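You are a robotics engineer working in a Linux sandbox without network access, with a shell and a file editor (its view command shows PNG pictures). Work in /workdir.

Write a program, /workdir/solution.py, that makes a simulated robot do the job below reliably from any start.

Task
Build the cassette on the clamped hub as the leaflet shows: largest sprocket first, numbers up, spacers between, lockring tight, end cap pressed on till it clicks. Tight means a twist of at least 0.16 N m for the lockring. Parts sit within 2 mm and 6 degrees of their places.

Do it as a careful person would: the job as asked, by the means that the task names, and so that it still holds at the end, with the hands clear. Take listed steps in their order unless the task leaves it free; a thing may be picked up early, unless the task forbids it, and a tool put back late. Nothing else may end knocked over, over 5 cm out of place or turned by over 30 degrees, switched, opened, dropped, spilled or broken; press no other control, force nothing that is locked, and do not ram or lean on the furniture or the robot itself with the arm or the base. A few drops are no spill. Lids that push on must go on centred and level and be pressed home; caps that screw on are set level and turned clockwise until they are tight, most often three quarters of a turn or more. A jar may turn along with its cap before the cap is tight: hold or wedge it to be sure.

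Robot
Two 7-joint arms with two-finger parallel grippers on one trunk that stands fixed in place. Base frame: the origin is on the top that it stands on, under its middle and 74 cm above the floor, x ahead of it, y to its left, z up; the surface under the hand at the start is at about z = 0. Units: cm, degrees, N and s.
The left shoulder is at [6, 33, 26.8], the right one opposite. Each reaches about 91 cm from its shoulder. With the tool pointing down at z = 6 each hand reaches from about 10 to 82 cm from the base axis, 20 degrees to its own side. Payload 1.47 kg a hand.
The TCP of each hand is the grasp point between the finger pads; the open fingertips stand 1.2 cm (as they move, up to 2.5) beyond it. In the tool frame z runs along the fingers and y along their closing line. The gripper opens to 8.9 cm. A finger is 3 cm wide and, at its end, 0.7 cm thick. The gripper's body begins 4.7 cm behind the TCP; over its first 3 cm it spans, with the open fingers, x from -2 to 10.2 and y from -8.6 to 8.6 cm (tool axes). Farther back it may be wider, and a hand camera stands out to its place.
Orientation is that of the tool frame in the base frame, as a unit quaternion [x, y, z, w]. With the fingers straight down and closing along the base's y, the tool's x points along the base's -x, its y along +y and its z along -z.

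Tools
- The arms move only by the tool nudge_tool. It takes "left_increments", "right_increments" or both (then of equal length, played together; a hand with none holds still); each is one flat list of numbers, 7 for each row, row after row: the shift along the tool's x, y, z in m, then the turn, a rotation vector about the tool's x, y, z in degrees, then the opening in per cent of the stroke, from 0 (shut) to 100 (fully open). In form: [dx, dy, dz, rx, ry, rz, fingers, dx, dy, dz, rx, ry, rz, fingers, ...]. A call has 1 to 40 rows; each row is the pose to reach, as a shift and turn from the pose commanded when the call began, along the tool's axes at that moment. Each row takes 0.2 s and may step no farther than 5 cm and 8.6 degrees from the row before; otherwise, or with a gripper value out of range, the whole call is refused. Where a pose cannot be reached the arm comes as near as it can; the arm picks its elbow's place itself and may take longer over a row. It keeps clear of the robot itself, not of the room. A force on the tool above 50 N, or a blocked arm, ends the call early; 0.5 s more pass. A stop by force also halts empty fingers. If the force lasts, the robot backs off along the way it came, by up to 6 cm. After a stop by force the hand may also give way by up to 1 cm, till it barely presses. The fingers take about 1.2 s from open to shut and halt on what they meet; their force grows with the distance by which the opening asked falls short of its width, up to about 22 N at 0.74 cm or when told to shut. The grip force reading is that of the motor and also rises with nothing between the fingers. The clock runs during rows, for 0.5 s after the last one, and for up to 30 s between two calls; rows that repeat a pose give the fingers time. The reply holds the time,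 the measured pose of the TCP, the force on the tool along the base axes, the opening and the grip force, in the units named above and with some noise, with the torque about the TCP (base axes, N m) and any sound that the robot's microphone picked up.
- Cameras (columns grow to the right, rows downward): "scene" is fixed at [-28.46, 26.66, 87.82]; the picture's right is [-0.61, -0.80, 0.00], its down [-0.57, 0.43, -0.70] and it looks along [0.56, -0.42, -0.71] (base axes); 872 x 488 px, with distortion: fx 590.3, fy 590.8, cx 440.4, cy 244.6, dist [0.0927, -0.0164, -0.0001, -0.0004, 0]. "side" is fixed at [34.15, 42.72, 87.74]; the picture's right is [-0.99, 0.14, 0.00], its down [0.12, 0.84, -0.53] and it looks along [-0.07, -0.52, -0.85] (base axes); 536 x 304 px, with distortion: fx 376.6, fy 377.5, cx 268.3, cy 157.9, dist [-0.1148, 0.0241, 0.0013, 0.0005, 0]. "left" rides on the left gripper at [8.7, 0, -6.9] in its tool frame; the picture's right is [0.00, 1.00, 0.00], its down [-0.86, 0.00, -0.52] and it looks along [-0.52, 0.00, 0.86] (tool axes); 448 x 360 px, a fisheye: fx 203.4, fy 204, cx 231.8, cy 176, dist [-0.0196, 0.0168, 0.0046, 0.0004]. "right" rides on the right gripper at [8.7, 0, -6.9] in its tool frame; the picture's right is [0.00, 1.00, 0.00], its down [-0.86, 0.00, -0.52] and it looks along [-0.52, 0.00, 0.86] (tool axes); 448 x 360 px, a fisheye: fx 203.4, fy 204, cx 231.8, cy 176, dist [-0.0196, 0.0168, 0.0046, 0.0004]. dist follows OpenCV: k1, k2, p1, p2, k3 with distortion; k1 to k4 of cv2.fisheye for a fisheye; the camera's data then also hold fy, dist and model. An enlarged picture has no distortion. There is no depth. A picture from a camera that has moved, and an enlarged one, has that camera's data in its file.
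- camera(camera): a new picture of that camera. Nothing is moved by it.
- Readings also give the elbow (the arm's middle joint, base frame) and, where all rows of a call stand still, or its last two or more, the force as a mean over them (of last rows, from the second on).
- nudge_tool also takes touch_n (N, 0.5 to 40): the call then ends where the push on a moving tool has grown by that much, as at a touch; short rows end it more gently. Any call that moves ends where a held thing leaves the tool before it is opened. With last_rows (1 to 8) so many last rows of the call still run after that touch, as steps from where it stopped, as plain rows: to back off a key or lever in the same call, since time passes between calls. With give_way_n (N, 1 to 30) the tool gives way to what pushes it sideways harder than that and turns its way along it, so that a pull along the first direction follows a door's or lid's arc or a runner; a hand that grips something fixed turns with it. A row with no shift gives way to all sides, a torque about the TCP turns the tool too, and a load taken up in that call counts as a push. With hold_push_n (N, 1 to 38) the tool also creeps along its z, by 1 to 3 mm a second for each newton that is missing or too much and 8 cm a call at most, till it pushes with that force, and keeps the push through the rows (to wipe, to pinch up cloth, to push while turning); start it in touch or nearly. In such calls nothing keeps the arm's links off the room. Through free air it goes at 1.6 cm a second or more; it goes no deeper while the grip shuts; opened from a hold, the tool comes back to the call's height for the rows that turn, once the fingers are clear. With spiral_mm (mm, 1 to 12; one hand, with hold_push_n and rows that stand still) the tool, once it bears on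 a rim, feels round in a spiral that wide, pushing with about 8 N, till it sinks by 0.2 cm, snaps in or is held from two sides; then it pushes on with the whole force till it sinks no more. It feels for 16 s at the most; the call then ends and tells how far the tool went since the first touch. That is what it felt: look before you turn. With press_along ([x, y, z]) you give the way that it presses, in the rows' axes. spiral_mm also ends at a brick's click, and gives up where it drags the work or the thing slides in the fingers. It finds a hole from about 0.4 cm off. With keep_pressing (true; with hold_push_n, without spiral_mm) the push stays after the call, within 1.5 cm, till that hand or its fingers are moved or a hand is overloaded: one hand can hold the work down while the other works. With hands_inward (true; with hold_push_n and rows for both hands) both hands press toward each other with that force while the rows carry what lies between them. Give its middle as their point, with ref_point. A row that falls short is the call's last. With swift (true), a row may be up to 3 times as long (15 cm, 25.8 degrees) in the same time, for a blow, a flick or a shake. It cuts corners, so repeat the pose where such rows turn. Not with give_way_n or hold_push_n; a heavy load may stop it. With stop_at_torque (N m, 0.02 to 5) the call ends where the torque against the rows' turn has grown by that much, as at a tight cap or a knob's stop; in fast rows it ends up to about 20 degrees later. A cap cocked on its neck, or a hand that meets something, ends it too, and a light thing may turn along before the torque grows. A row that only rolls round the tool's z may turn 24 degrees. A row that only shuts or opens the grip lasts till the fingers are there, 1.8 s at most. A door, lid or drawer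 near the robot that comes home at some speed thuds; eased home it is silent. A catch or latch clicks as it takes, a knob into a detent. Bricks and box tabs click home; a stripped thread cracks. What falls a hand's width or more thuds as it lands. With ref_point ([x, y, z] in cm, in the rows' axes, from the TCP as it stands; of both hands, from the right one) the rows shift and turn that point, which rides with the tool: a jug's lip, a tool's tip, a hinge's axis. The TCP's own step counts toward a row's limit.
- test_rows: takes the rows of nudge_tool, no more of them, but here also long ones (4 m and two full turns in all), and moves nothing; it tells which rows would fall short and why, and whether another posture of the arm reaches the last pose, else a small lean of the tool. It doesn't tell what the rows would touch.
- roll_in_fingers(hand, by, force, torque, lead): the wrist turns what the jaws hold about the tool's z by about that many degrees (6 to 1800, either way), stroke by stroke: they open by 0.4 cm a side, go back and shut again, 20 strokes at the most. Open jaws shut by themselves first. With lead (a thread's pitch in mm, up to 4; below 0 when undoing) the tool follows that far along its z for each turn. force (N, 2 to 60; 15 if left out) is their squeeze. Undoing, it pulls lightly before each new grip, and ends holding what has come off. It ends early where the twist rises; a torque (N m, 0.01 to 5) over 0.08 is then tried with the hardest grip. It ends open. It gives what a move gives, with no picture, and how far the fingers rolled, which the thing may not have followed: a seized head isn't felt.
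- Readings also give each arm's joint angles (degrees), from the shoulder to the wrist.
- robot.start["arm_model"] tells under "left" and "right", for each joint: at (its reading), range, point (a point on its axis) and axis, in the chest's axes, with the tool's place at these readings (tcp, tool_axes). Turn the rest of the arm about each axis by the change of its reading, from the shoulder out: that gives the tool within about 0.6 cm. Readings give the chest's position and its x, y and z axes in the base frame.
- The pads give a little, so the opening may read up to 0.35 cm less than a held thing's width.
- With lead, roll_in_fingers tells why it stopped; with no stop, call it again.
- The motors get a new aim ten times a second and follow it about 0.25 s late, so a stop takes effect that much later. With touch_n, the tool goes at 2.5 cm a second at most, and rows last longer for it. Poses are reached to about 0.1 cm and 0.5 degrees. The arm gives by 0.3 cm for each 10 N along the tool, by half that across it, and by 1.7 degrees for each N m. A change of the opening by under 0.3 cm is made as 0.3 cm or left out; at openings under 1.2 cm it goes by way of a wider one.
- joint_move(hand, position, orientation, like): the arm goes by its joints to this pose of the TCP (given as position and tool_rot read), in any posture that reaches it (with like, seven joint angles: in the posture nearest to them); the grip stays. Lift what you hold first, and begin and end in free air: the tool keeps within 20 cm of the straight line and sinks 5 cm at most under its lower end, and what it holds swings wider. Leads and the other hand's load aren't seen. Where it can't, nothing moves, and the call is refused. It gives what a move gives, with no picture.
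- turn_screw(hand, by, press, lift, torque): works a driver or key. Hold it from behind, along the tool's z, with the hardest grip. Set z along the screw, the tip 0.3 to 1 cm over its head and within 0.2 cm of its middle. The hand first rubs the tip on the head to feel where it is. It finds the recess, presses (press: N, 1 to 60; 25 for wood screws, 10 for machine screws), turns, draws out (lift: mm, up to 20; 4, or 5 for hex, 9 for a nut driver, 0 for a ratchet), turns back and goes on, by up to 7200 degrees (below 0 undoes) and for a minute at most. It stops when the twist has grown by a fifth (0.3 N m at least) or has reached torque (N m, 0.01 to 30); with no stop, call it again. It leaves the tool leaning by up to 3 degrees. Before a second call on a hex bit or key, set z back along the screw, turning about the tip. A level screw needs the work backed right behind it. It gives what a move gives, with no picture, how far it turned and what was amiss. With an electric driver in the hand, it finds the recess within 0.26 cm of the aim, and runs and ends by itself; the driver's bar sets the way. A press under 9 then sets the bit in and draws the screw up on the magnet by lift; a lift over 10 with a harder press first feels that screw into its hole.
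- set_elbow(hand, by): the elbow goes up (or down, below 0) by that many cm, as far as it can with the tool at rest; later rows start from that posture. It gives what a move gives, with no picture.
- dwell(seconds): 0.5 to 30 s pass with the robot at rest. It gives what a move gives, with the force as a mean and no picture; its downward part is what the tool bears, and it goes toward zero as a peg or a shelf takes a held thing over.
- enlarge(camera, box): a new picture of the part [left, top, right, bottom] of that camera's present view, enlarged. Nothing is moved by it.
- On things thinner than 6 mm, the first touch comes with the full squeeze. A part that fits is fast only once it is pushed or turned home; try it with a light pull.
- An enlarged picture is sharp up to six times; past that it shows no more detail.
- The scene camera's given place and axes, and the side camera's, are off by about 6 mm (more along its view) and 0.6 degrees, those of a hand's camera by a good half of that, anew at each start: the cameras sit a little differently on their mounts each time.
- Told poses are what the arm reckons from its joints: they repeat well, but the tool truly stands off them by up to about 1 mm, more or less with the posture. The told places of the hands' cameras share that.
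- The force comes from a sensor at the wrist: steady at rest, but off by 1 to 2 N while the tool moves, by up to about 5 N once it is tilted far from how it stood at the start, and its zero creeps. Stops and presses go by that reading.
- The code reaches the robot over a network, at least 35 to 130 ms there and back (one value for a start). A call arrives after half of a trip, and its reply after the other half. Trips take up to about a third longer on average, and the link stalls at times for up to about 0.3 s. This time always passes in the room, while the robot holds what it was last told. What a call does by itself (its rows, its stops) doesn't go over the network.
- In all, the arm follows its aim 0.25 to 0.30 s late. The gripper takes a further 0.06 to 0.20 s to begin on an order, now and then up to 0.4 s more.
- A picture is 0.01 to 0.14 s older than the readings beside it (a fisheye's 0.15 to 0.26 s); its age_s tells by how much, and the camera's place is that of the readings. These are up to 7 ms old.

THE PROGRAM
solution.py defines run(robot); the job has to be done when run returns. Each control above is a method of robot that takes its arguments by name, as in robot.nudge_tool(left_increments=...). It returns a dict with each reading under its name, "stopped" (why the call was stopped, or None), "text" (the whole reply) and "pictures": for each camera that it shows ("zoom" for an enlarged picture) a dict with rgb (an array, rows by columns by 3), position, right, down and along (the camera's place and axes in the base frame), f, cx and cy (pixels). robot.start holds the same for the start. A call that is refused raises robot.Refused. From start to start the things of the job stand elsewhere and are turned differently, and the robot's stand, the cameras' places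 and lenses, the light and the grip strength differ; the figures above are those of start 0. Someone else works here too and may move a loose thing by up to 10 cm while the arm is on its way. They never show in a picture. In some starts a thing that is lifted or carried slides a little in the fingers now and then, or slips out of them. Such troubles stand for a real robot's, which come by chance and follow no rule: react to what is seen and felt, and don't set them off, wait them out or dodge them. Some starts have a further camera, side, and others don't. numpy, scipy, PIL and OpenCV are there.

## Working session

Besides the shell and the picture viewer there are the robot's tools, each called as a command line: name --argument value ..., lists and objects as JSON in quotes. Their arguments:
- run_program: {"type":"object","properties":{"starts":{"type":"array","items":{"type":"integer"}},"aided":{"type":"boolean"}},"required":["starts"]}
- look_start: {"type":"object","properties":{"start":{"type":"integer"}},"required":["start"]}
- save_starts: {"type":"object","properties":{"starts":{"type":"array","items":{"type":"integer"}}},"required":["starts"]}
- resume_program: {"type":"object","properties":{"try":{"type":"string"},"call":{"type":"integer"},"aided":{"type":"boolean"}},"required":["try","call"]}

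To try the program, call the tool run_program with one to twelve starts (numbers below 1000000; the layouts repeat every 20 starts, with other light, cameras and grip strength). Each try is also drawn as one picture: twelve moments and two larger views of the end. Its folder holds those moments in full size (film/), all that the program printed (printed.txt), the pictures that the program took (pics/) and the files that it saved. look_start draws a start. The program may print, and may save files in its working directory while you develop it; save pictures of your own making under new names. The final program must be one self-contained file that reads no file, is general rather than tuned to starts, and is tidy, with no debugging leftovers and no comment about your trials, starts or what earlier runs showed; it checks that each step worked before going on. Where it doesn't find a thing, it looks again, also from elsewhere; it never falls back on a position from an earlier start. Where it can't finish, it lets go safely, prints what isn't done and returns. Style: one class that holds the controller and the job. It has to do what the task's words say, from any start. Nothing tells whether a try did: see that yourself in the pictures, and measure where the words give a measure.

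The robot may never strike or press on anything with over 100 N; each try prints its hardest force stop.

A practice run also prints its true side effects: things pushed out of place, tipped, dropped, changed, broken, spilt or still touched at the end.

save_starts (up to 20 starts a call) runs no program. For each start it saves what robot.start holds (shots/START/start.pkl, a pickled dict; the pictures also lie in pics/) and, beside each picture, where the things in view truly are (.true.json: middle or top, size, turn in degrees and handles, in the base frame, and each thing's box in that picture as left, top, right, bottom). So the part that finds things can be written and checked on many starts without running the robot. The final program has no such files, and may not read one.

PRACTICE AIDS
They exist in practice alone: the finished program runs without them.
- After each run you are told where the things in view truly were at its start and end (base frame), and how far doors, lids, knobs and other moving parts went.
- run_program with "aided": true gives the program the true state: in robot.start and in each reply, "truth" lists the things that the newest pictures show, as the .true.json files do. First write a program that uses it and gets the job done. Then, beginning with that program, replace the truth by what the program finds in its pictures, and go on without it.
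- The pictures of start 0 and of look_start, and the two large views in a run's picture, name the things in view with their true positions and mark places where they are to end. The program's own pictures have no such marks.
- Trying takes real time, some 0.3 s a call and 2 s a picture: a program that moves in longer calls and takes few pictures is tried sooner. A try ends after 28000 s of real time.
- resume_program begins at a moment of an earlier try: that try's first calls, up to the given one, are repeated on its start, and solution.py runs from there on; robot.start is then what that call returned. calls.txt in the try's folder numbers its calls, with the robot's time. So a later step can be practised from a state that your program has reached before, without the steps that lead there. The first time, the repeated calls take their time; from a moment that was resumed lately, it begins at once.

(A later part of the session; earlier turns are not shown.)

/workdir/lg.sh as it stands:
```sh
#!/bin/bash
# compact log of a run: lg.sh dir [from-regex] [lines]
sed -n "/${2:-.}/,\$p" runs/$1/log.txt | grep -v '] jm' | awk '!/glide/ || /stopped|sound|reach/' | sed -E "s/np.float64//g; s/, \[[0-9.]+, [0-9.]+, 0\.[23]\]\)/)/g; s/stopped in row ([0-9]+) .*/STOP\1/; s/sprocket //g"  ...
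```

run_program --starts '[264,265,266,267,268,269,270,271,272,273,274,275]' --aided false

```text
start 264: the program ran to its end; ended at 1231 s after 803 calls; force stops 0; side effects: none; picture: runs/046_start264/film.png
truly, at the start (base frame, cm): spoke guard middle [47.5, -8.3, 7.7], turned -91.0 degrees; shiny thirty-two-tooth sprocket middle [45.1, 41.0, 7.3], turned -90.0 degrees; sprocket spacer middle [25.8, 27.0, 2.7], turned -84.0 degrees; shiny twenty-eight-tooth sprocket middle [42.6, -8.2, 6.5], turned -91.0 degrees; sprocket spacer middle [23.6, 5.1, 2.7], turned -86.0 degrees; shiny twenty-five-tooth sprocket middle [35.5, 41.0, 5.9], turned -90.0 degrees; sprocket spacer middle [32.2, 27.7, 2.7], turned -84.0 degrees; shiny twenty-two-tooth sprocket middle [40.2, 41.0, 5.3], turned -90.0 degrees; sprocket spacer middle [30.0, 5.6, 2.7], turned -86.0 degrees; shiny twenty-tooth sprocket middle [33.0, -8.1, 4.9], turned -91.0 degrees; sprocket spacer middle [38.5, 28.3, 2.7], turned -84.0 degrees; shiny eighteen-tooth sprocket middle [30.6, 41.0, 4.5], turned -90.0 degrees; sprocket spacer middle [36.4, 6.0, 2.7], turned -86.0 degrees; shiny sixteen-tooth sprocket middle [37.7, -8.2, 4.1], turned -91.0 degrees; sprocket spacer middle [44.9, 29.0, 2.7], turned -84.0 degrees; shiny fourteen-tooth sprocket middle [25.8, 41.0, 3.7], turned -90.0 degrees
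truly, at the end (base frame, cm): spoke guard middle [35.8, 16.0, 10.4], turned -178.0 degrees; shiny thirty-two-tooth sprocket middle [35.8, 16.0, 10.9], turned -10.0 degrees; sprocket spacer middle [35.8, 16.0, 12.0], turned -106.0 degrees; shiny twenty-eight-tooth sprocket middle [35.8, 16.0, 11.3], turned -10.0 degrees; sprocket spacer middle [35.8, 16.0, 11.5], turned -67.0 degrees; shiny twenty-five-tooth sprocket middle [35.8, 16.0, 11.8], turned -10.0 degrees; sprocket spacer middle [35.8, 16.0, 12.8], turned -104.0 degrees; shiny twenty-two-tooth sprocket middle [35.8, 16.0, 12.2], turned -10.0 degrees; sprocket spacer middle [35.8, 16.0, 13.6], turned -67.0 degrees; shiny twenty-tooth sprocket middle [35.8, 16.0, 12.6], turned -10.0 degrees; sprocket spacer middle [35.8, 16.0, 12.4], turned -106.0 degrees; shiny eighteen-tooth sprocket middle [35.8, 16.0, 13.0], turned -9.0 degrees; sprocket spacer middle [35.8, 16.0, 14.1], turned -47.0 degrees; shiny sixteen-tooth sprocket middle [35.8, 16.0, 13.4], turned -50.0 degrees; sprocket spacer middle [35.8, 16.0, 11.1], turned -123.0 degrees; shiny fourteen-tooth sprocket middle [35.8, 16.0, 13.9], turned -50.0 degrees
end cap: the end cap is not where it was seen
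The cassette is built.

start 265: the program ran to its end; ended at 865 s after 642 calls; force stops 0; side effects: none; picture: runs/046_start265/film.png
truly, at the start (base frame, cm): spoke guard middle [38.1, -33.1, 7.7], turned -95.0 degrees; shiny thirty-two-tooth sprocket middle [42.3, 14.5, 7.3], turned -90.0 degrees; sprocket spacer middle [20.7, 3.8, 2.7], turned -90.0 degrees; shiny twenty-eight-tooth sprocket middle [33.3, -32.8, 6.5], turned -95.0 degrees; sprocket spacer middle [19.5, -20.6, 2.7], turned -90.0 degrees; shiny twenty-five-tooth sprocket middle [32.7, 14.5, 5.9], turned -90.0 degrees; sprocket spacer middle [27.1, 3.8, 2.7], turned -90.0 degrees; shiny twenty-two-tooth sprocket middle [37.4, 14.5, 5.3], turned -90.0 degrees; sprocket spacer middle [25.9, -20.6, 2.7], turned -90.0 degrees; shiny twenty-tooth sprocket middle [23.7, -32.0, 4.9], turned -95.0 degrees; sprocket spacer middle [33.5, 3.8, 2.7], turned -90.0 degrees; shiny eighteen-tooth sprocket middle [27.8, 14.5, 4.5], turned -90.0 degrees; sprocket spacer middle [32.3, -20.7, 2.7], turned -90.0 degrees; shiny sixteen-tooth sprocket middle [28.4, -32.4, 4.1], turned -95.0 degrees; sprocket spacer middle [39.9, 3.8, 2.7], turned -90.0 degrees; shiny fourteen-tooth sprocket middle [23.0, 14.5, 3.7], turned -90.0 degrees
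truly, at the end (base frame, cm): spoke guard middle [30.8, -9.0, 10.4], turned -31.0 degrees; shiny thirty-two-tooth sprocket middle [30.8, -9.0, 10.9], turned -10.0 degrees; sprocket spacer middle [30.8, -9.0, 11.1], turned -110.0 degrees; shiny twenty-eight-tooth sprocket middle [30.8, -9.0, 11.3], turned -170.0 degrees; sprocket spacer middle [30.8, -9.0, 12.8], turned -50.0 degrees; shiny twenty-five-tooth sprocket middle [30.8, -9.0, 11.8], turned -170.0 degrees; sprocket spacer middle [30.8, -9.0, 12.4], turned -111.0 degrees; shiny twenty-two-tooth sprocket middle [30.8, -9.0, 12.2], turned -10.0 degrees; sprocket spacer middle [25.9, -20.6, 2.7], turned -90.0 degrees; shiny twenty-tooth sprocket middle [30.8, -9.0, 12.6], turned -10.0 degrees; sprocket spacer middle [30.8, -9.0, 13.2], turned -108.0 degrees; shiny eighteen-tooth sprocket middle [30.8, -9.0, 13.0], turned -10.0 degrees; sprocket spacer middle [32.3, -20.7, 2.7], turned -90.0 degrees; shiny sixteen-tooth sprocket middle [30.6, -8.8, 14.5], turned -45.0 degrees; sprocket spacer middle [30.8, -9.0, 12.0], turned -109.0 degrees; shiny fourteen-tooth sprocket middle [22.9, 14.4, 3.7], turned -90.0 degrees
16-tooth sprocket: the right hand has lost its part
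16-tooth sprocket: the fingers met something on their way to the part
16-tooth sprocket: the fingers met something on their way to the part
16-tooth sprocket: the fingers met something on their way to the part
16-tooth sprocket: the fingers met something on their way to the part
16-tooth sprocket: the fingers met something on their way to the part
Not done: 16-tooth sprocket, spacer 7, 14-tooth sprocket, spacer 8, 12-tooth sprocket, lockring, end cap

start 266: the program ran to its end; ended at 1199 s after 826 calls; force stops 0; side effects: none; picture: runs/046_start266/film.png
truly, at the start (base frame, cm): spoke guard middle [42.9, -8.4, 7.7], turned -90.0 degrees; shiny thirty-two-tooth sprocket middle [44.2, 39.5, 7.3], turned -93.0 degrees; sprocket spacer middle [24.9, 27.9, 2.7], turned -95.0 degrees; shiny twenty-eight-tooth sprocket middle [38.0, -8.4, 6.5], turned -90.0 degrees; sprocket spacer middle [23.1, 6.3, 2.7], turned -92.0 degrees; shiny twenty-five-tooth sprocket middle [34.5, 40.1, 5.9], turned -93.0 degrees; sprocket spacer middle [31.2, 27.3, 2.7], turned -95.0 degrees; shiny twenty-two-tooth sprocket middle [39.3, 39.8, 5.3], turned -93.0 degrees; sprocket spacer middle [29.5, 6.1, 2.7], turned -92.0 degrees; shiny twenty-tooth sprocket middle [28.4, -8.4, 4.9], turned -90.0 degrees; sprocket spacer middle [37.6, 26.7, 2.7], turned -95.0 degrees; shiny eighteen-tooth sprocket middle [29.7, 40.4, 4.5], turned -93.0 degrees; sprocket spacer middle [35.9, 5.9, 2.7], turned -92.0 degrees; shiny sixteen-tooth sprocket middle [33.1, -8.4, 4.1], turned -90.0 degrees; sprocket spacer middle [44.0, 26.1, 2.7], turned -95.0 degrees; shiny fourteen-tooth sprocket middle [24.9, 40.7, 3.7], turned -93.0 degrees
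truly, at the end (base frame, cm): spoke guard middle [35.8, 16.0, 10.4], turned -161.0 degrees; shiny thirty-two-tooth sprocket middle [35.8, 16.0, 10.9], turned -11.0 degrees; sprocket spacer middle [35.8, 16.0, 11.5], turned -113.0 degrees; shiny twenty-eight-tooth sprocket middle [35.8, 16.0, 11.3], turned -10.0 degrees; sprocket spacer middle [35.8, 16.0, 11.1], turned -70.0 degrees; shiny twenty-five-tooth sprocket middle [35.8, 16.0, 11.8], turned -10.0 degrees; sprocket spacer middle [35.8, 16.0, 12.0], turned -115.0 degrees; shiny twenty-two-tooth sprocket middle [35.8, 16.0, 12.2], turned -10.0 degrees; sprocket spacer middle [35.8, 16.0, 13.2], turned -90.0 degrees; shiny twenty-tooth sprocket middle [35.8, 16.0, 12.6], turned -10.0 degrees; sprocket spacer middle [35.8, 16.0, 14.1], turned -115.0 degrees; shiny eighteen-tooth sprocket middle [35.8, 16.0, 13.0], turned -10.0 degrees; sprocket spacer middle [35.8, 16.0, 13.6], turned -72.0 degrees; shiny sixteen-tooth sprocket middle [35.8, 16.0, 13.4], turned -50.0 degrees; sprocket spacer middle [35.8, 16.0, 12.4], turned -94.0 degrees; shiny fourteen-tooth sprocket middle [35.8, 16.0, 13.9], turned -10.0 degrees
The cassette is built.

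start 267: the program ran to its end; ended at 1218 s after 804 calls; force stops 0; side effects: none; picture: runs/046_start267/film.png
truly, at the start (base frame, cm): spoke guard middle [41.8, -8.0, 7.7], turned -93.0 degrees; shiny thirty-two-tooth sprocket middle [42.8, 39.7, 7.3], turned -91.0 degrees; sprocket spacer middle [25.7, 28.8, 2.7], turned -90.0 degrees; shiny twenty-eight-tooth sprocket middle [37.0, -7.7, 6.5], turned -93.0 degrees; sprocket spacer middle [23.2, 6.0, 2.7], turned -90.0 degrees; shiny twenty-five-tooth sprocket middle [33.1, 39.9, 5.9], turned -91.0 degrees; sprocket spacer middle [32.1, 28.8, 2.7], turned -90.0 degrees; shiny twenty-two-tooth sprocket middle [37.9, 39.8, 5.3], turned -91.0 degrees; sprocket spacer middle [29.6, 6.0, 2.7], turned -90.0 degrees; shiny twenty-tooth sprocket middle [27.3, -7.3, 4.9], turned -93.0 degrees; sprocket spacer middle [38.5, 28.8, 2.7], turned -90.0 degrees; shiny eighteen-tooth sprocket middle [28.3, 40.0, 4.5], turned -91.0 degrees; sprocket spacer middle [36.0, 6.0, 2.7], turned -90.0 degrees; shiny sixteen-tooth sprocket middle [32.1, -7.5, 4.1], turned -93.0 degrees; sprocket spacer middle [44.9, 28.8, 2.7], turned -90.0 degrees; shiny fourteen-tooth sprocket middle [23.4, 40.1, 3.7], turned -91.0 degrees
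truly, at the end (base frame, cm): spoke guard middle [35.8, 16.0, 10.4], turned -159.0 degrees; shiny thirty-two-tooth sprocket middle [35.8, 16.0, 10.9], turned -10.0 degrees; sprocket spacer middle [35.8, 16.0, 12.0], turned -110.0 degrees; shiny twenty-eight-tooth sprocket middle [35.8, 16.0, 11.3], turned -11.0 degrees; sprocket spacer middle [35.8, 16.0, 11.5], turned -71.0 degrees; shiny twenty-five-tooth sprocket middle [35.8, 16.0, 11.8], turned -10.0 degrees; sprocket spacer middle [35.8, 16.0, 13.2], turned -112.0 degrees; shiny twenty-two-tooth sprocket middle [35.8, 16.0, 12.2], turned -10.0 degrees; sprocket spacer middle [35.8, 16.0, 12.8], turned -69.0 degrees; shiny twenty-tooth sprocket middle [35.8, 16.0, 12.6], turned -170.0 degrees; sprocket spacer middle [35.8, 16.0, 12.4], turned -89.0 degrees; shiny eighteen-tooth sprocket middle [35.8, 16.0, 13.0], turned -130.0 degrees; sprocket spacer middle [35.8, 16.0, 14.1], turned -90.0 degrees; shiny sixteen-tooth sprocket middle [35.8, 16.0, 13.4], turned -50.0 degrees; sprocket spacer middle [35.8, 16.0, 11.1], turned -110.0 degrees; shiny fourteen-tooth sprocket middle [35.8, 16.0, 13.9], turned -50.0 degrees
end cap: the end cap is not where it was seen
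The cassette is built.

start 268: the program ran to its end; ended at 1044 s after 768 calls; force stops 0; side effects: none; picture: runs/046_start268/film.png
truly, at the start (base frame, cm): spoke guard middle [35.4, -23.1, 7.7], turned -89.0 degrees; shiny thirty-two-tooth sprocket middle [35.2, 25.9, 7.3], turned -86.0 degrees; sprocket spacer middle [16.0, 13.8, 2.7], turned -94.0 degrees; shiny twenty-eight-tooth sprocket middle [30.5, -23.2, 6.5], turned -89.0 degrees; sprocket spacer middle [17.1, -8.8, 2.7], turned -94.0 degrees; shiny twenty-five-tooth sprocket middle [25.6, 25.2, 5.9], turned -86.0 degrees; sprocket spacer middle [22.4, 13.3, 2.7], turned -94.0 degrees; shiny twenty-two-tooth sprocket middle [30.4, 25.5, 5.3], turned -86.0 degrees; sprocket spacer middle [23.5, -9.3, 2.7], turned -94.0 degrees; shiny twenty-tooth sprocket middle [20.9, -23.4, 4.9], turned -89.0 degrees; sprocket spacer middle [28.8, 12.9, 2.7], turned -94.0 degrees; shiny eighteen-tooth sprocket middle [20.8, 24.8, 4.5], turned -86.0 degrees; sprocket spacer middle [29.9, -9.8, 2.7], turned -94.0 degrees; shiny sixteen-tooth sprocket middle [25.6, -23.3, 4.1], turned -89.0 degrees; sprocket spacer middle [35.2, 12.5, 2.7], turned -94.0 degrees; shiny fourteen-tooth sprocket middle [15.9, 24.4, 3.7], turned -86.0 degrees
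truly, at the end (base frame, cm): spoke guard middle [25.8, 1.0, 10.4], turned -14.0 degrees; shiny thirty-two-tooth sprocket middle [25.8, 1.0, 10.9], turned -130.0 degrees; sprocket spacer middle [25.8, 1.0, 11.1], turned -135.0 degrees; shiny twenty-eight-tooth sprocket middle [25.8, 1.0, 11.3], turned -170.0 degrees; sprocket spacer middle [25.8, 1.0, 12.0], turned -54.0 degrees; shiny twenty-five-tooth sprocket middle [25.8, 1.0, 11.8], turned -130.0 degrees; sprocket spacer middle [25.8, 1.0, 12.8], turned -52.0 degrees; shiny twenty-two-tooth sprocket middle [25.8, 1.0, 12.2], turned -10.0 degrees; sprocket spacer middle [23.5, -9.3, 2.7], turned -94.0 degrees; shiny twenty-tooth sprocket middle [25.8, 1.0, 12.6], turned -50.0 degrees; sprocket spacer middle [25.8, 1.0, 13.2], turned -114.0 degrees; shiny eighteen-tooth sprocket middle [25.8, 1.0, 13.0], turned -130.0 degrees; sprocket spacer middle [25.8, 1.0, 13.7], turned -74.0 degrees; shiny sixteen-tooth sprocket middle [25.8, 1.0, 13.4], turned -50.0 degrees; sprocket spacer middle [25.8, 1.0, 12.4], turned -115.0 degrees; shiny fourteen-tooth sprocket middle [25.9, 1.9, 14.4], turned 9.0 degrees
14-tooth sprocket: the right hand has lost its part
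14-tooth sprocket: the fingers met something on their way to the part
14-tooth sprocket: the left hand has lost its part
14-tooth sprocket: the right hand has lost its part
14-tooth sprocket: the left hand has lost its part
14-tooth sprocket: neither arm can get to its work
Not done: 14-tooth sprocket, spacer 8, 12-tooth sprocket, lockring, end cap

start 269: the program ran to its end; ended at 1187 s after 792 calls; force stops 0; side effects: none; picture: runs/046_start269/film.png
truly, at the start (base frame, cm): spoke guard middle [41.2, -13.6, 7.7], turned -91.0 degrees; shiny thirty-two-tooth sprocket middle [43.1, 35.3, 7.3], turned -92.0 degrees; sprocket spacer middle [15.2, 25.5, 2.7], turned -91.0 degrees; shiny twenty-eight-tooth sprocket middle [36.3, -13.5, 6.5], turned -91.0 degrees; sprocket spacer middle [20.1, -1.4, 2.7], turned -92.0 degrees; shiny twenty-five-tooth sprocket middle [33.5, 35.6, 5.9], turned -92.0 degrees; sprocket spacer middle [21.6, 25.3, 2.7], turned -91.0 degrees; shiny twenty-two-tooth sprocket middle [38.3, 35.4, 5.3], turned -92.0 degrees; sprocket spacer middle [26.5, -1.6, 2.7], turned -92.0 degrees; shiny twenty-tooth sprocket middle [26.7, -13.2, 4.9], turned -91.0 degrees; sprocket spacer middle [28.0, 25.2, 2.7], turned -91.0 degrees; shiny eighteen-tooth sprocket middle [28.6, 35.7, 4.5], turned -92.0 degrees; sprocket spacer middle [32.9, -1.9, 2.7], turned -92.0 degrees; shiny sixteen-tooth sprocket middle [31.4, -13.3, 4.1], turned -91.0 degrees; sprocket spacer middle [34.4, 25.0, 2.7], turned -91.0 degrees; shiny fourteen-tooth sprocket middle [23.8, 35.9, 3.7], turned -92.0 degrees
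truly, at the end (base frame, cm): spoke guard middle [30.8, 11.0, 10.4], turned -147.0 degrees; shiny thirty-two-tooth sprocket middle [30.8, 11.0, 10.9], turned -10.0 degrees; sprocket spacer middle [30.8, 11.0, 14.1], turned -50.0 degrees; shiny twenty-eight-tooth sprocket middle [30.8, 11.0, 11.3], turned -10.0 degrees; sprocket spacer middle [30.8, 11.0, 11.1], turned -73.0 degrees; shiny twenty-five-tooth sprocket middle [30.8, 11.0, 11.8], turned -10.0 degrees; sprocket spacer middle [30.8, 11.0, 13.6], turned -172.0 degrees; shiny twenty-two-tooth sprocket middle [30.8, 11.0, 12.2], turned -10.0 degrees; sprocket spacer middle [30.8, 11.0, 12.8], turned -70.0 degrees; shiny twenty-tooth sprocket middle [30.8, 11.0, 12.6], turned -10.0 degrees; sprocket spacer middle [30.8, 11.0, 12.4], turned -111.0 degrees; shiny eighteen-tooth sprocket middle [30.8, 11.0, 13.0], turned -130.0 degrees; sprocket spacer middle [30.8, 11.0, 13.2], turned -72.0 degrees; shiny sixteen-tooth sprocket middle [30.8, 11.0, 13.4], turned -50.0 degrees; sprocket spacer middle [30.8, 11.0, 12.0], turned -115.0 degrees; shiny fourteen-tooth sprocket middle [30.8, 11.0, 13.9], turned -130.0 degrees
The cassette is built.

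start 270: the program ran to its end; ended at 1137 s after 820 calls; force stops 0; side effects: none; picture: runs/046_start270/film.png
truly, at the start (base frame, cm): spoke guard middle [47.2, -20.2, 7.7], turned -90.0 degrees; shiny thirty-two-tooth sprocket middle [39.7, 29.9, 7.3], turned -88.0 degrees; sprocket spacer middle [15.3, 17.6, 2.7], turned -87.0 degrees; shiny twenty-eight-tooth sprocket middle [42.4, -20.2, 6.5], turned -90.0 degrees; sprocket spacer middle [22.6, -7.2, 2.7], turned -82.0 degrees; shiny twenty-five-tooth sprocket middle [30.1, 29.6, 5.9], turned -88.0 degrees; sprocket spacer middle [21.6, 18.0, 2.7], turned -87.0 degrees; shiny twenty-two-tooth sprocket middle [34.9, 29.7, 5.3], turned -88.0 degrees; sprocket spacer middle [29.0, -6.3, 2.7], turned -82.0 degrees; shiny twenty-tooth sprocket middle [32.7, -20.1, 4.9], turned -90.0 degrees; sprocket spacer middle [28.0, 18.3, 2.7], turned -87.0 degrees; shiny eighteen-tooth sprocket middle [25.2, 29.4, 4.5], turned -88.0 degrees; sprocket spacer middle [35.3, -5.5, 2.7], turned -82.0 degrees; shiny sixteen-tooth sprocket middle [37.5, -20.2, 4.1], turned -90.0 degrees; sprocket spacer middle [34.4, 18.6, 2.7], turned -87.0 degrees; shiny fourteen-tooth sprocket middle [20.4, 29.3, 3.7], turned -88.0 degrees
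truly, at the end (base frame, cm): spoke guard middle [35.8, 6.0, 10.4], turned 178.0 degrees; shiny thirty-two-tooth sprocket middle [35.8, 6.0, 10.9], turned -130.0 degrees; sprocket spacer middle [35.8, 6.0, 12.0], turned 173.0 degrees; shiny twenty-eight-tooth sprocket middle [35.8, 6.0, 11.3], turned -170.0 degrees; sprocket spacer middle [35.8, 6.0, 11.1], turned -42.0 degrees; shiny twenty-five-tooth sprocket middle [35.8, 6.0, 11.8], turned -10.0 degrees; sprocket spacer middle [35.8, 6.0, 12.4], turned -108.0 degrees; shiny twenty-two-tooth sprocket middle [35.8, 6.0, 12.2], turned -10.0 degrees; sprocket spacer middle [35.8, 6.0, 11.5], turned -60.0 degrees; shiny twenty-tooth sprocket middle [35.8, 6.0, 12.6], turned -170.0 degrees; sprocket spacer middle [35.8, 6.0, 12.8], turned -129.0 degrees; shiny eighteen-tooth sprocket middle [35.8, 6.0, 13.0], turned -170.0 degrees; sprocket spacer middle [35.8, 6.0, 14.1], turned -62.0 degrees; shiny sixteen-tooth sprocket middle [35.8, 6.0, 13.4], turned -50.0 degrees; sprocket spacer middle [35.8, 6.0, 13.2], turned -107.0 degrees; shiny fourteen-tooth sprocket middle [35.8, 6.0, 13.9], turned -130.0 degrees
The cassette is built.

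start 271: the program ran to its end; ended at 1100 s after 760 calls; force stops 0; side effects: none; picture: runs/046_start271/film.png
truly, at the start (base frame, cm): spoke guard middle [49.8, -19.9, 7.7], turned -93.0 degrees; shiny thirty-two-tooth sprocket middle [45.1, 30.0, 7.3], turned -87.0 degrees; sprocket spacer middle [26.6, 17.6, 2.7], turned -92.0 degrees; shiny twenty-eight-tooth sprocket middle [45.0, -19.7, 6.5], turned -93.0 degrees; sprocket spacer middle [26.8, -5.6, 2.7], turned -88.0 degrees; shiny twenty-five-tooth sprocket middle [35.5, 29.5, 5.9], turned -87.0 degrees; sprocket spacer middle [33.0, 17.5, 2.7], turned -92.0 degrees; shiny twenty-two-tooth sprocket middle [40.3, 29.7, 5.3], turned -87.0 degrees; sprocket spacer middle [33.2, -5.4, 2.7], turned -88.0 degrees; shiny twenty-tooth sprocket middle [35.3, -19.1, 4.9], turned -93.0 degrees; sprocket spacer middle [39.4, 17.3, 2.7], turned -92.0 degrees; shiny eighteen-tooth sprocket middle [30.6, 29.2, 4.5], turned -87.0 degrees; sprocket spacer middle [39.6, -5.2, 2.7], turned -88.0 degrees; shiny sixteen-tooth sprocket middle [40.1, -19.4, 4.1], turned -93.0 degrees; sprocket spacer middle [45.8, 17.1, 2.7], turned -92.0 degrees; shiny fourteen-tooth sprocket middle [25.8, 29.0, 3.7], turned -87.0 degrees
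truly, at the end (base frame, cm): spoke guard middle [35.8, 6.1, 10.4], turned -180.0 degrees; shiny thirty-two-tooth sprocket middle [35.8, 6.0, 10.9], turned -9.0 degrees; sprocket spacer middle [35.8, 6.0, 12.0], turned -112.0 degrees; shiny twenty-eight-tooth sprocket middle [35.8, 6.0, 11.3], turned -169.0 degrees; sprocket spacer middle [35.8, 6.0, 11.5], turned -71.0 degrees; shiny twenty-five-tooth sprocket middle [35.8, 6.0, 11.8], turned -10.0 degrees; sprocket spacer middle [35.8, 6.0, 14.1], turned -112.0 degrees; shiny twenty-two-tooth sprocket middle [35.8, 6.0, 12.2], turned -10.0 degrees; sprocket spacer middle [35.8, 6.0, 13.2], turned -68.0 degrees; shiny twenty-tooth sprocket middle [35.8, 6.0, 12.6], turned -170.0 degrees; sprocket spacer middle [35.8, 6.1, 13.6], turned -110.0 degrees; shiny eighteen-tooth sprocket middle [35.8, 6.0, 13.0], turned -130.0 degrees; sprocket spacer middle [35.8, 6.0, 12.8], turned -71.0 degrees; shiny sixteen-tooth sprocket middle [35.8, 6.0, 13.4], turned -50.0 degrees; sprocket spacer middle [35.8, 6.0, 12.4], turned -110.0 degrees; shiny fourteen-tooth sprocket middle [35.8, 6.0, 13.9], turned -170.0 degrees
The cassette is built.

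start 272: the program ran to its end; ended at 1152 s after 812 calls; force stops 0; side effects: none; picture: runs/046_start272/film.png
truly, at the start (base frame, cm): spoke guard middle [45.1, -29.0, 7.7], turned -90.0 degrees; shiny thirty-two-tooth sprocket middle [45.1, 21.0, 7.3], turned -90.0 degrees; sprocket spacer middle [20.9, 6.5, 2.7], turned -88.0 degrees; shiny twenty-eight-tooth sprocket middle [40.3, -29.0, 6.5], turned -90.0 degrees; sprocket spacer middle [20.8, -12.8, 2.7], turned -101.0 degrees; shiny twenty-five-tooth sprocket middle [35.5, 21.0, 5.9], turned -90.0 degrees; sprocket spacer middle [27.3, 6.7, 2.7], turned -88.0 degrees; shiny twenty-two-tooth sprocket middle [40.2, 21.0, 5.3], turned -90.0 degrees; sprocket spacer middle [27.1, -14.0, 2.7], turned -101.0 degrees; shiny twenty-tooth sprocket middle [30.6, -29.0, 4.9], turned -90.0 degrees; sprocket spacer middle [33.7, 6.8, 2.7], turned -88.0 degrees; shiny eighteen-tooth sprocket middle [30.6, 21.0, 4.5], turned -90.0 degrees; sprocket spacer middle [33.4, -15.2, 2.7], turned -101.0 degrees; shiny sixteen-tooth sprocket middle [35.4, -29.0, 4.1], turned -90.0 degrees; sprocket spacer middle [40.0, 7.0, 2.7], turned -88.0 degrees; shiny fourteen-tooth sprocket middle [25.8, 21.0, 3.7], turned -90.0 degrees
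truly, at the end (base frame, cm): spoke guard middle [35.8, -4.0, 10.4], turned 174.0 degrees; shiny thirty-two-tooth sprocket middle [35.8, -4.0, 10.9], turned -10.0 degrees; sprocket spacer middle [35.8, -4.0, 11.1], turned -107.0 degrees; shiny twenty-eight-tooth sprocket middle [35.8, -4.0, 11.3], turned -170.0 degrees; sprocket spacer middle [35.8, -4.0, 11.5], turned -41.0 degrees; shiny twenty-five-tooth sprocket middle [35.8, -4.0, 11.8], turned -10.0 degrees; sprocket spacer middle [35.8, -4.0, 12.4], turned -88.0 degrees; shiny twenty-two-tooth sprocket middle [35.8, -4.0, 12.2], turned -10.0 degrees; sprocket spacer middle [35.8, -4.0, 12.0], turned -61.0 degrees; shiny twenty-tooth sprocket middle [35.8, -4.0, 12.6], turned -10.0 degrees; sprocket spacer middle [35.8, -4.0, 14.1], turned -108.0 degrees; shiny eighteen-tooth sprocket middle [35.8, -4.0, 13.0], turned -10.0 degrees; sprocket spacer middle [35.8, -4.0, 13.6], turned -81.0 degrees; shiny sixteen-tooth sprocket middle [35.8, -4.0, 13.4], turned -170.0 degrees; sprocket spacer middle [35.8, -4.0, 13.2], turned -88.0 degrees; shiny fourteen-tooth sprocket middle [35.8, -4.0, 13.9], turned -130.0 degrees
end cap: the end cap is not where it was seen
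The cassette is built.

start 273: the program ran to its end; ended at 1194 s after 777 calls; force stops 0; side effects: none; picture: runs/046_start273/film.png
truly, at the start (base frame, cm): spoke guard middle [36.4, -28.7, 7.7], turned -91.0 degrees; shiny thirty-two-tooth sprocket middle [36.7, 20.4, 7.3], turned -85.0 degrees; sprocket spacer middle [12.9, 8.4, 2.7], turned -91.0 degrees; shiny twenty-eight-tooth sprocket middle [31.5, -28.6, 6.5], turned -91.0 degrees; sprocket spacer middle [17.9, -15.7, 2.7], turned -93.0 degrees; shiny twenty-five-tooth sprocket middle [27.0, 19.6, 5.9], turned -85.0 degrees; sprocket spacer middle [19.3, 8.2, 2.7], turned -91.0 degrees; shiny twenty-two-tooth sprocket middle [31.8, 20.0, 5.3], turned -85.0 degrees; sprocket spacer middle [24.3, -16.1, 2.7], turned -93.0 degrees; shiny twenty-tooth sprocket middle [21.9, -28.4, 4.9], turned -91.0 degrees; sprocket spacer middle [25.7, 8.1, 2.7], turned -91.0 degrees; shiny eighteen-tooth sprocket middle [22.2, 19.2, 4.5], turned -85.0 degrees; sprocket spacer middle [30.7, -16.4, 2.7], turned -93.0 degrees; shiny sixteen-tooth sprocket middle [26.6, -28.5, 4.1], turned -91.0 degrees; sprocket spacer middle [32.1, 8.0, 2.7], turned -91.0 degrees; shiny fourteen-tooth sprocket middle [17.4, 18.8, 3.7], turned -85.0 degrees
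truly, at the end (base frame, cm): spoke guard middle [25.8, -4.0, 10.4], turned -16.0 degrees; shiny thirty-two-tooth sprocket middle [25.8, -4.0, 10.9], turned -10.0 degrees; sprocket spacer middle [25.8, -4.0, 11.5], turned -130.0 degrees; shiny twenty-eight-tooth sprocket middle [25.8, -4.0, 11.3], turned -170.0 degrees; sprocket spacer middle [25.8, -4.0, 12.4], turned -72.0 degrees; shiny twenty-five-tooth sprocket middle [25.8, -4.0, 11.8], turned -130.0 degrees; sprocket spacer middle [25.8, -4.0, 12.0], turned -109.0 degrees; shiny twenty-two-tooth sprocket middle [25.8, -4.0, 12.2], turned -10.0 degrees; sprocket spacer middle [25.8, -4.0, 14.1], turned -93.0 degrees; shiny twenty-tooth sprocket middle [25.8, -4.0, 12.6], turned -170.0 degrees; sprocket spacer middle [25.8, -4.0, 13.6], turned -132.0 degrees; shiny eighteen-tooth sprocket middle [25.8, -4.0, 13.0], turned -170.0 degrees; sprocket spacer middle [25.8, -4.0, 13.2], turned -72.0 degrees; shiny sixteen-tooth sprocket middle [25.8, -4.0, 13.4], turned -50.0 degrees; sprocket spacer middle [25.8, -4.0, 12.8], turned -112.0 degrees; shiny fourteen-tooth sprocket middle [25.8, -4.0, 13.9], turned -130.0 degrees
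The cassette is built.

start 274: the program ran to its end; ended at 1252 s after 827 calls; force stops 0; side effects: none; picture: runs/046_start274/film.png
truly, at the start (base frame, cm): spoke guard middle [48.0, -8.2, 7.7], turned -90.0 degrees; shiny thirty-two-tooth sprocket middle [42.4, 40.8, 7.3], turned -85.0 degrees; sprocket spacer middle [18.8, 26.2, 2.7], turned -84.0 degrees; shiny twenty-eight-tooth sprocket middle [43.1, -8.2, 6.5], turned -90.0 degrees; sprocket spacer middle [22.9, 5.6, 2.7], turned -97.0 degrees; shiny twenty-five-tooth sprocket middle [32.8, 39.8, 5.9], turned -85.0 degrees; sprocket spacer middle [25.2, 26.9, 2.7], turned -84.0 degrees; shiny twenty-two-tooth sprocket middle [37.5, 40.3, 5.3], turned -85.0 degrees; sprocket spacer middle [29.2, 4.8, 2.7], turned -97.0 degrees; shiny twenty-tooth sprocket middle [33.5, -8.2, 4.9], turned -90.0 degrees; sprocket spacer middle [31.5, 27.6, 2.7], turned -84.0 degrees; shiny eighteen-tooth sprocket middle [27.9, 39.4, 4.5], turned -85.0 degrees; sprocket spacer middle [35.6, 4.0, 2.7], turned -97.0 degrees; shiny sixteen-tooth sprocket middle [38.2, -8.2, 4.1], turned -90.0 degrees; sprocket spacer middle [37.9, 28.3, 2.7], turned -84.0 degrees; shiny fourteen-tooth sprocket middle [23.1, 38.9, 3.7], turned -85.0 degrees
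truly, at the end (base frame, cm): spoke guard middle [35.8, 16.0, 10.4], turned 176.0 degrees; shiny thirty-two-tooth sprocket middle [35.8, 16.0, 10.9], turned -10.0 degrees; sprocket spacer middle [35.8, 16.0, 14.1], turned -103.0 degrees; shiny twenty-eight-tooth sprocket middle [35.8, 16.0, 11.3], turned -10.0 degrees; sprocket spacer middle [35.8, 16.0, 11.1], turned -78.0 degrees; shiny twenty-five-tooth sprocket middle [35.8, 16.0, 11.8], turned -10.0 degrees; sprocket spacer middle [35.8, 16.0, 12.0], turned -103.0 degrees; shiny twenty-two-tooth sprocket middle [35.8, 16.0, 12.2], turned -10.0 degrees; sprocket spacer middle [35.8, 16.0, 12.8], turned -157.0 degrees; shiny twenty-tooth sprocket middle [35.8, 16.0, 12.6], turned -170.0 degrees; sprocket spacer middle [35.8, 16.0, 13.2], turned -103.0 degrees; shiny eighteen-tooth sprocket middle [35.8, 16.0, 13.0], turned -10.0 degrees; sprocket spacer middle [35.8, 16.0, 13.6], turned -99.0 degrees; shiny sixteen-tooth sprocket middle [35.8, 16.0, 13.4], turned -50.0 degrees; sprocket spacer middle [35.8, 16.0, 12.4], turned -105.0 degrees; shiny fourteen-tooth sprocket middle [35.8, 16.0, 13.9], turned -130.0 degrees
The cassette is built.

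start 275: the program ran to its end; ended at 1146 s after 797 calls; force stops 0; side effects: none; picture: runs/046_start275/film.png
truly, at the start (base frame, cm): spoke guard middle [43.4, -14.0, 7.7], turned -89.0 degrees; shiny thirty-two-tooth sprocket middle [42.6, 35.6, 7.3], turned -88.0 degrees; sprocket spacer middle [20.4, 21.5, 2.7], turned -85.0 degrees; shiny twenty-eight-tooth sprocket middle [38.5, -14.1, 6.5], turned -89.0 degrees; sprocket spacer middle [22.0, -2.6, 2.7], turned -89.0 degrees; shiny twenty-five-tooth sprocket middle [33.0, 35.3, 5.9], turned -88.0 degrees; sprocket spacer middle [26.8, 22.1, 2.7], turned -85.0 degrees; shiny twenty-two-tooth sprocket middle [37.7, 35.5, 5.3], turned -88.0 degrees; sprocket spacer middle [28.4, -2.4, 2.7], turned -89.0 degrees; shiny twenty-tooth sprocket middle [28.9, -14.3, 4.9], turned -89.0 degrees; sprocket spacer middle [33.2, 22.6, 2.7], turned -85.0 degrees; shiny eighteen-tooth sprocket middle [28.1, 35.2, 4.5], turned -88.0 degrees; sprocket spacer middle [34.8, -2.2, 2.7], turned -89.0 degrees; shiny sixteen-tooth sprocket middle [33.6, -14.2, 4.1], turned -89.0 degrees; sprocket spacer middle [39.6, 23.2, 2.7], turned -85.0 degrees; shiny fourteen-tooth sprocket middle [23.3, 35.0, 3.7], turned -88.0 degrees
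truly, at the end (base frame, cm): spoke guard middle [30.8, 11.0, 10.4], turned 177.0 degrees; shiny thirty-two-tooth sprocket middle [30.8, 11.0, 10.9], turned -10.0 degrees; sprocket spacer middle [30.8, 11.0, 13.2], turned -105.0 degrees; shiny twenty-eight-tooth sprocket middle [30.8, 11.0, 11.3], turned -170.0 degrees; sprocket spacer middle [30.8, 11.0, 11.1], turned -68.0 degrees; shiny twenty-five-tooth sprocket middle [30.8, 11.0, 11.8], turned -10.0 degrees; sprocket spacer middle [30.8, 11.0, 14.1], turned -106.0 degrees; shiny twenty-two-tooth sprocket middle [30.8, 11.0, 12.2], turned -10.0 degrees; sprocket spacer middle [30.8, 11.0, 12.4], turned -88.0 degrees; shiny twenty-tooth sprocket middle [30.8, 11.0, 12.6], turned -10.0 degrees; sprocket spacer middle [30.8, 11.0, 13.6], turned -105.0 degrees; shiny eighteen-tooth sprocket middle [30.8, 11.0, 13.0], turned -130.0 degrees; sprocket spacer middle [30.8, 11.0, 12.8], turned -68.0 degrees; shiny sixteen-tooth sprocket middle [30.8, 11.0, 13.4], turned -50.0 degrees; sprocket spacer middle [30.8, 11.0, 11.5], turned -106.0 degrees; shiny fourteen-tooth sprocket middle [30.8, 11.0, 13.9], turned -10.0 degrees
The cassette is built.
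```

```bash
cd /workdir; ./lg.sh 046_start265 'STEP 16-tooth' 60 230; echo ------; ./lg.sh 046_start268 'STEP 14-tooth' 90 230
```

```text
[620] STEP 16-tooth sprocket
[620] send {'left': 20, 'right': 61}
[626] hold 7 left (10, -1)
[626] standing 7 [28.47, -32.35, 4.06] [-0.12, 0.16, -0.01] [0.02, 0.21, 0.1] [-0.1, 0.01, 0.0] 0.75
[645] in hand 7 slide [0.05, -0.02, 0.0] [-0.21, -0.04, 0.07] 0.68
[647] in hand 7 slide [0.0, -0.06, -0.05] [0.1, 0.12, -0.08] 0.55
[657] in hand 7 slide [0.01, 0.02, 0.0] [0.09, 0.01, 0.08] 0.65
[657] stack [0.08, 0.03, 0.09] 0.44
[657] glide right [30.79, -8.98, 18.58] err [0.02, 0.0, 1.91] w 5.21 F [0.6, 0.9, 0.4] STOP2
[659] LOST right [30.81, -8.98, 20.49] 5.21 STOP2
[659] TROUBLE 16-tooth the right hand has lost its part
[662] STEP 16-tooth sprocket
[662] send {'left': 0, 'right': 0}
[673] stray 7 [30.7, -8.77, 14.55] 21.25 0.56
[673] send {'left': 0, 'right': 0}
[686] number 7 [-0.019999999552965164, -0.03999999910593033, -0.03999999910593033, -0.019999999552965164, 0.25, -0.03999999910593033, -0.05000000074505806, 0.0, -0.03999999910593033]
[686] send {'left': 151, 'right': 151}
[694] lying 7 left ((146.25), 1, 40) [30.62, -8.83, 14.5] 19.19 0.48 True 146.66 156.33
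[696] glide left [32.6, -8.25, 17.34] err [-0.13, -0.85, 1.76] w 2.67 F [0.5, -1.1, 0.1] STOP1
[697] TROUBLE 16-tooth the fingers met something on their way to the part
[701] STEP 16-tooth sprocket
[701] send {'left': 0, 'right': 0}
[714] stray 7 [30.74, -8.81, 14.5] 20.26 0.51
[714] send {'left': 0, 'right': 0}
[725] number 7 [-0.019999999552965164, -0.07000000029802322, -0.009999999776482582, -0.03999999910593033, 0.23000000417232513, -0.03999999910593033, -0.019999999552965164, 0.0, -0.019999999552965164]
[725] send {'left': 150, 'right': 150}
[734] lying 7 left ((438.75), 1, 25) [30.69, -8.84, 14.58] 20.87 0.5 True 136.78 155.02
[735] glide left [31.34, -10.32, 17.67] err [-1.01, -0.09, 1.4] w 2.64 F [0.2, -0.4, 0.2] STOP1
[736] TROUBLE 16-tooth the fingers met something on their way to the part
[743] STEP 16-tooth sprocket
[743] send {'left': 0, 'right': 0}
[754] stray 7 [30.76, -8.77, 14.58] 20.68 0.59
[754] send {'left': 0, 'right': 0}
[766] number 7 [-0.03999999910593033, -0.05000000074505806, -0.019999999552965164, -0.03999999910593033, 0.2199999988079071, -0.029999999329447746, -0.029999999329447746, 0.0, -0.029999999329447746]
[766] send {'left': 151, 'right': 151}
[774] lying 7 left ((438.75), 1, 25) [30.69, -8.82, 14.61] 20.77 0.51 True 137.8 155.87
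[775] glide left [31.33, -10.31, 17.69] err [-1.02, -0.04, 1.4] w 2.67 F [-0.4, -0.8, 0.7] STOP1
[776] TROUBLE 16-tooth the fingers met something on their way to the part
[782] STEP 16-tooth sprocket
[782] send {'left': 0, 'right': 0}
[793] stray 7 [30.66, -8.76, 14.45] 20.46 0.57
[793] send {'left': 0, 'right': 0}
[808] number 7 [-0.029999999329447746, -0.05000000074505806, -0.029999999329447746, -0.029999999329447746, 0.23000000417232513, -0.029999999329447746, -0.019999999552965164, -0.0, 0.0]
[808] send {'left': 151, 'right': 151}
[817] lying 7 left ((146.25), 1, 40) [30.59, -8.85, 14.48] 18.37 0.5 True 141.88 151.87
[818] glide left [32.58, -8.31, 17.32] err [-0.08, -0.9, 1.76] w 2.64 F [0.3, -1.1, 0.9] STOP1
[819] TROUBLE 16-tooth the fingers met something on their way to the part
[824] STEP 16-tooth sprocket
[824] send {'left': 0, 'right': 0}
[835] stray 7 [30.72, -8.83, 14.4] 20.1 0.54
[835] send {'left': 0, 'right': 0}
[848] number 7 [-0.05000000074505806, -0.03999999910593033, -0.009999999776482582, -0.03999999910593033, 0.20999999344348907, -0.07999999821186066, -0.019999999552965164, -0.03999999910593033, -0.05000000074505806]
[848] send {'left': 151, 'right': 151}
[858] lying 7 left ((258.75), -1, 25) [30.68, -8.89, 14.43] 21.79 0.46 True 150.0 167.95
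[859] glide left [28.66, -6.35, 15.68] err [-0.7, -0.03, 0.95] w 2.67 F [-1.1, 0.2, 0.0] STOP1
[860] TROUBLE 16-tooth the fingers met something on their way to the part
------
[735] STEP 14-tooth sprocket
[735] send {'left': 145, 'right': 172}
[745] hold 8 left (-20, 1)
[745] standing 8 [15.75, 24.08, 3.63] [-0.14, -0.06, -0.04] [-0.02, -0.13, -2.07] [1.79, 3.54, 0.07] 0.69
[764] in hand 8 slide [0.28, 0.03, 0.35] [-0.04, -0.1, 0.23] 0.67
[766] in hand 8 slide [-0.0, 0.03, -0.02] [-0.12, 0.04, 0.17] 0.65
[777] in hand 8 slide [0.02, -0.02, -0.0] [-0.06, 0.12, -0.15] 0.61
[777] stack [0.05, -0.01, 0.09] 0.4
[777] glide right [25.88, 0.93, 18.75] err [-0.04, 0.01, 0.06] w 4.0 F [-0.3, -0.4, 0.4] STOP3
[779] LOST right [25.84, 0.94, 18.81] 4.0 STOP3
[779] TROUBLE 14-tooth the right hand has lost its part
[783] STEP 14-tooth sprocket
[783] send {'left': 0, 'right': 0}
[793] stray 8 [9.67, 4.33, 0.9] 12.09 0.18
[793] send {'left': 0, 'right': 0}
[810] stray 8 [22.27, -1.28, 12.19] 35.26 0.12
[810] send {'left': 0, 'right': 0}
[829] stray 8 [25.86, 1.79, 14.27] 15.72 0.48
[829] send {'left': 0, 'right': 0}
[841] number 8 [-0.07999999821186066, -0.10000000149011612, -0.03999999910593033, 0.0, 0.15000000596046448, -0.07000000029802322, -0.07000000029802322, -0.05999999865889549, -0.05000000074505806]
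[841] send {'left': 144, 'right': 144}
[850] lying 8 left ((437.14285714285717), -1, 25) [25.86, 1.76, 14.33] 15.37 0.5 True 150.0 169.79
[851] glide left [28.29, 2.33, 16.55] err [0.13, 0.53, 0.72] w 2.27 F [0.6, -0.1, 0.6] STOP1
[852] TROUBLE 14-tooth the fingers met something on their way to the part
[856] STEP 14-tooth sprocket
[856] send {'left': 0, 'right': 0}
[867] stray 8 [25.85, 1.78, 14.31] 13.12 0.48
[867] send {'left': 0, 'right': 0}
[882] number 8 [-0.07000000029802322, -0.07999999821186066, -0.03999999910593033, 0.019999999552965164, 0.15000000596046448, -0.029999999329447746, -0.05000000074505806, -0.03999999910593033, -0.03999999910593033]
[882] send {'left': 142, 'right': 142}
[891] lying 8 left ((180.0), 1, 25) [25.86, 1.76, 14.29] 16.11 0.44 True 141.36 154.29
[892] glide left [25.52, 4.66, 15.9] err [0.38, 0.3, 0.76] w 2.2 F [-0.2, 1.0, 1.2] STOP1
[895] LOST left [25.9, 4.96, 16.66] 0.0 None 
[895] TROUBLE 14-tooth the left hand has lost its part
[898] STEP 14-tooth sprocket
[898] send {'left': 0, 'right': 0}
[908] stray 8 [43.19, -5.15, 2.29] 57.33 0.13
[908] send {'left': 0, 'right': 0}
[926] stray 8 [43.33, 8.88, 1.94] 79.99 0.17
[926] send {'left': 0, 'right': 0}
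[944] stray 8 [25.8, 1.79, 14.02] 12.99 0.5
[944] send {'left': 0, 'right': 0}
[953] number 8 [-0.09000000357627869, -0.07999999821186066, -0.03999999910593033, 0.0, 0.15000000596046448, -0.03999999910593033, -0.10000000149011612, -0.07000000029802322, -0.10000000149011612]
[953] send {'left': 140, 'right': 139}
[964] lying 8 right ((257.1428571428571), -1, 25) [25.95, 1.89, 14.34] 16.71 0.44 True 150.0 152.04
[965] glide right [23.6, 2.61, 16.6] err [-0.03, -0.08, 0.73] w 2.23 F [-1.3, 0.5, 1.3] STOP1
[968] LOST right [23.57, 2.53, 17.33] 0.0 None 
[968] TROUBLE 14-tooth the right hand has lost its part
[972] STEP 14-tooth sprocket
[972] send {'left': 0, 'right': 0}
[980] stray 8 [25.85, 1.78, 14.19] 13.15 0.45
[980] send {'left': 0, 'right': 0}
[992] number 8 [-0.09000000357627869, -0.09000000357627869, -0.05000000074505806, -0.009999999776482582, 0.14000000059604645, -0.07000000029802322, -0.09000000357627869, -0.05999999865889549, -0.05999999865889549]
[992] send {'left': 141, 'right': 141}
[1001] lying 8 left ((231.42857142857142), 1, 25) [25.86, 1.81, 14.33] 15.07 0.46 True 150.0 170.6
[1002] glide left [23.87, 3.59, 16.34] err [0.19, 0.48, 0.64] w 2.2 F [-0.3, -0.3, 0.7] STOP1
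[1005] LOST left [24.09, 4.08, 16.97] 0.0 None 
[1005] TROUBLE 14-tooth the left hand has lost its part
[1008] STEP 14-tooth sprocket
[1008] send {'left': 0, 'right': 0}
[1019] stray 8 [22.34, 19.96, -1.07] 68.08 0.77
[1019] send {'left': 0, 'right': 0}
[1035] number 8 [0.009999999776482582, -0.10999999940395355, -0.009999999776482582, -0.0, -0.009999999776482582, -0.1899999976158142, -0.05000000074505806, -0.09000000357627869, -0.019999999552965164]
[1035] send {'left': 9999, 'right': 9999}
[1044] TROUBLE 14-tooth neither arm can get to its work
```

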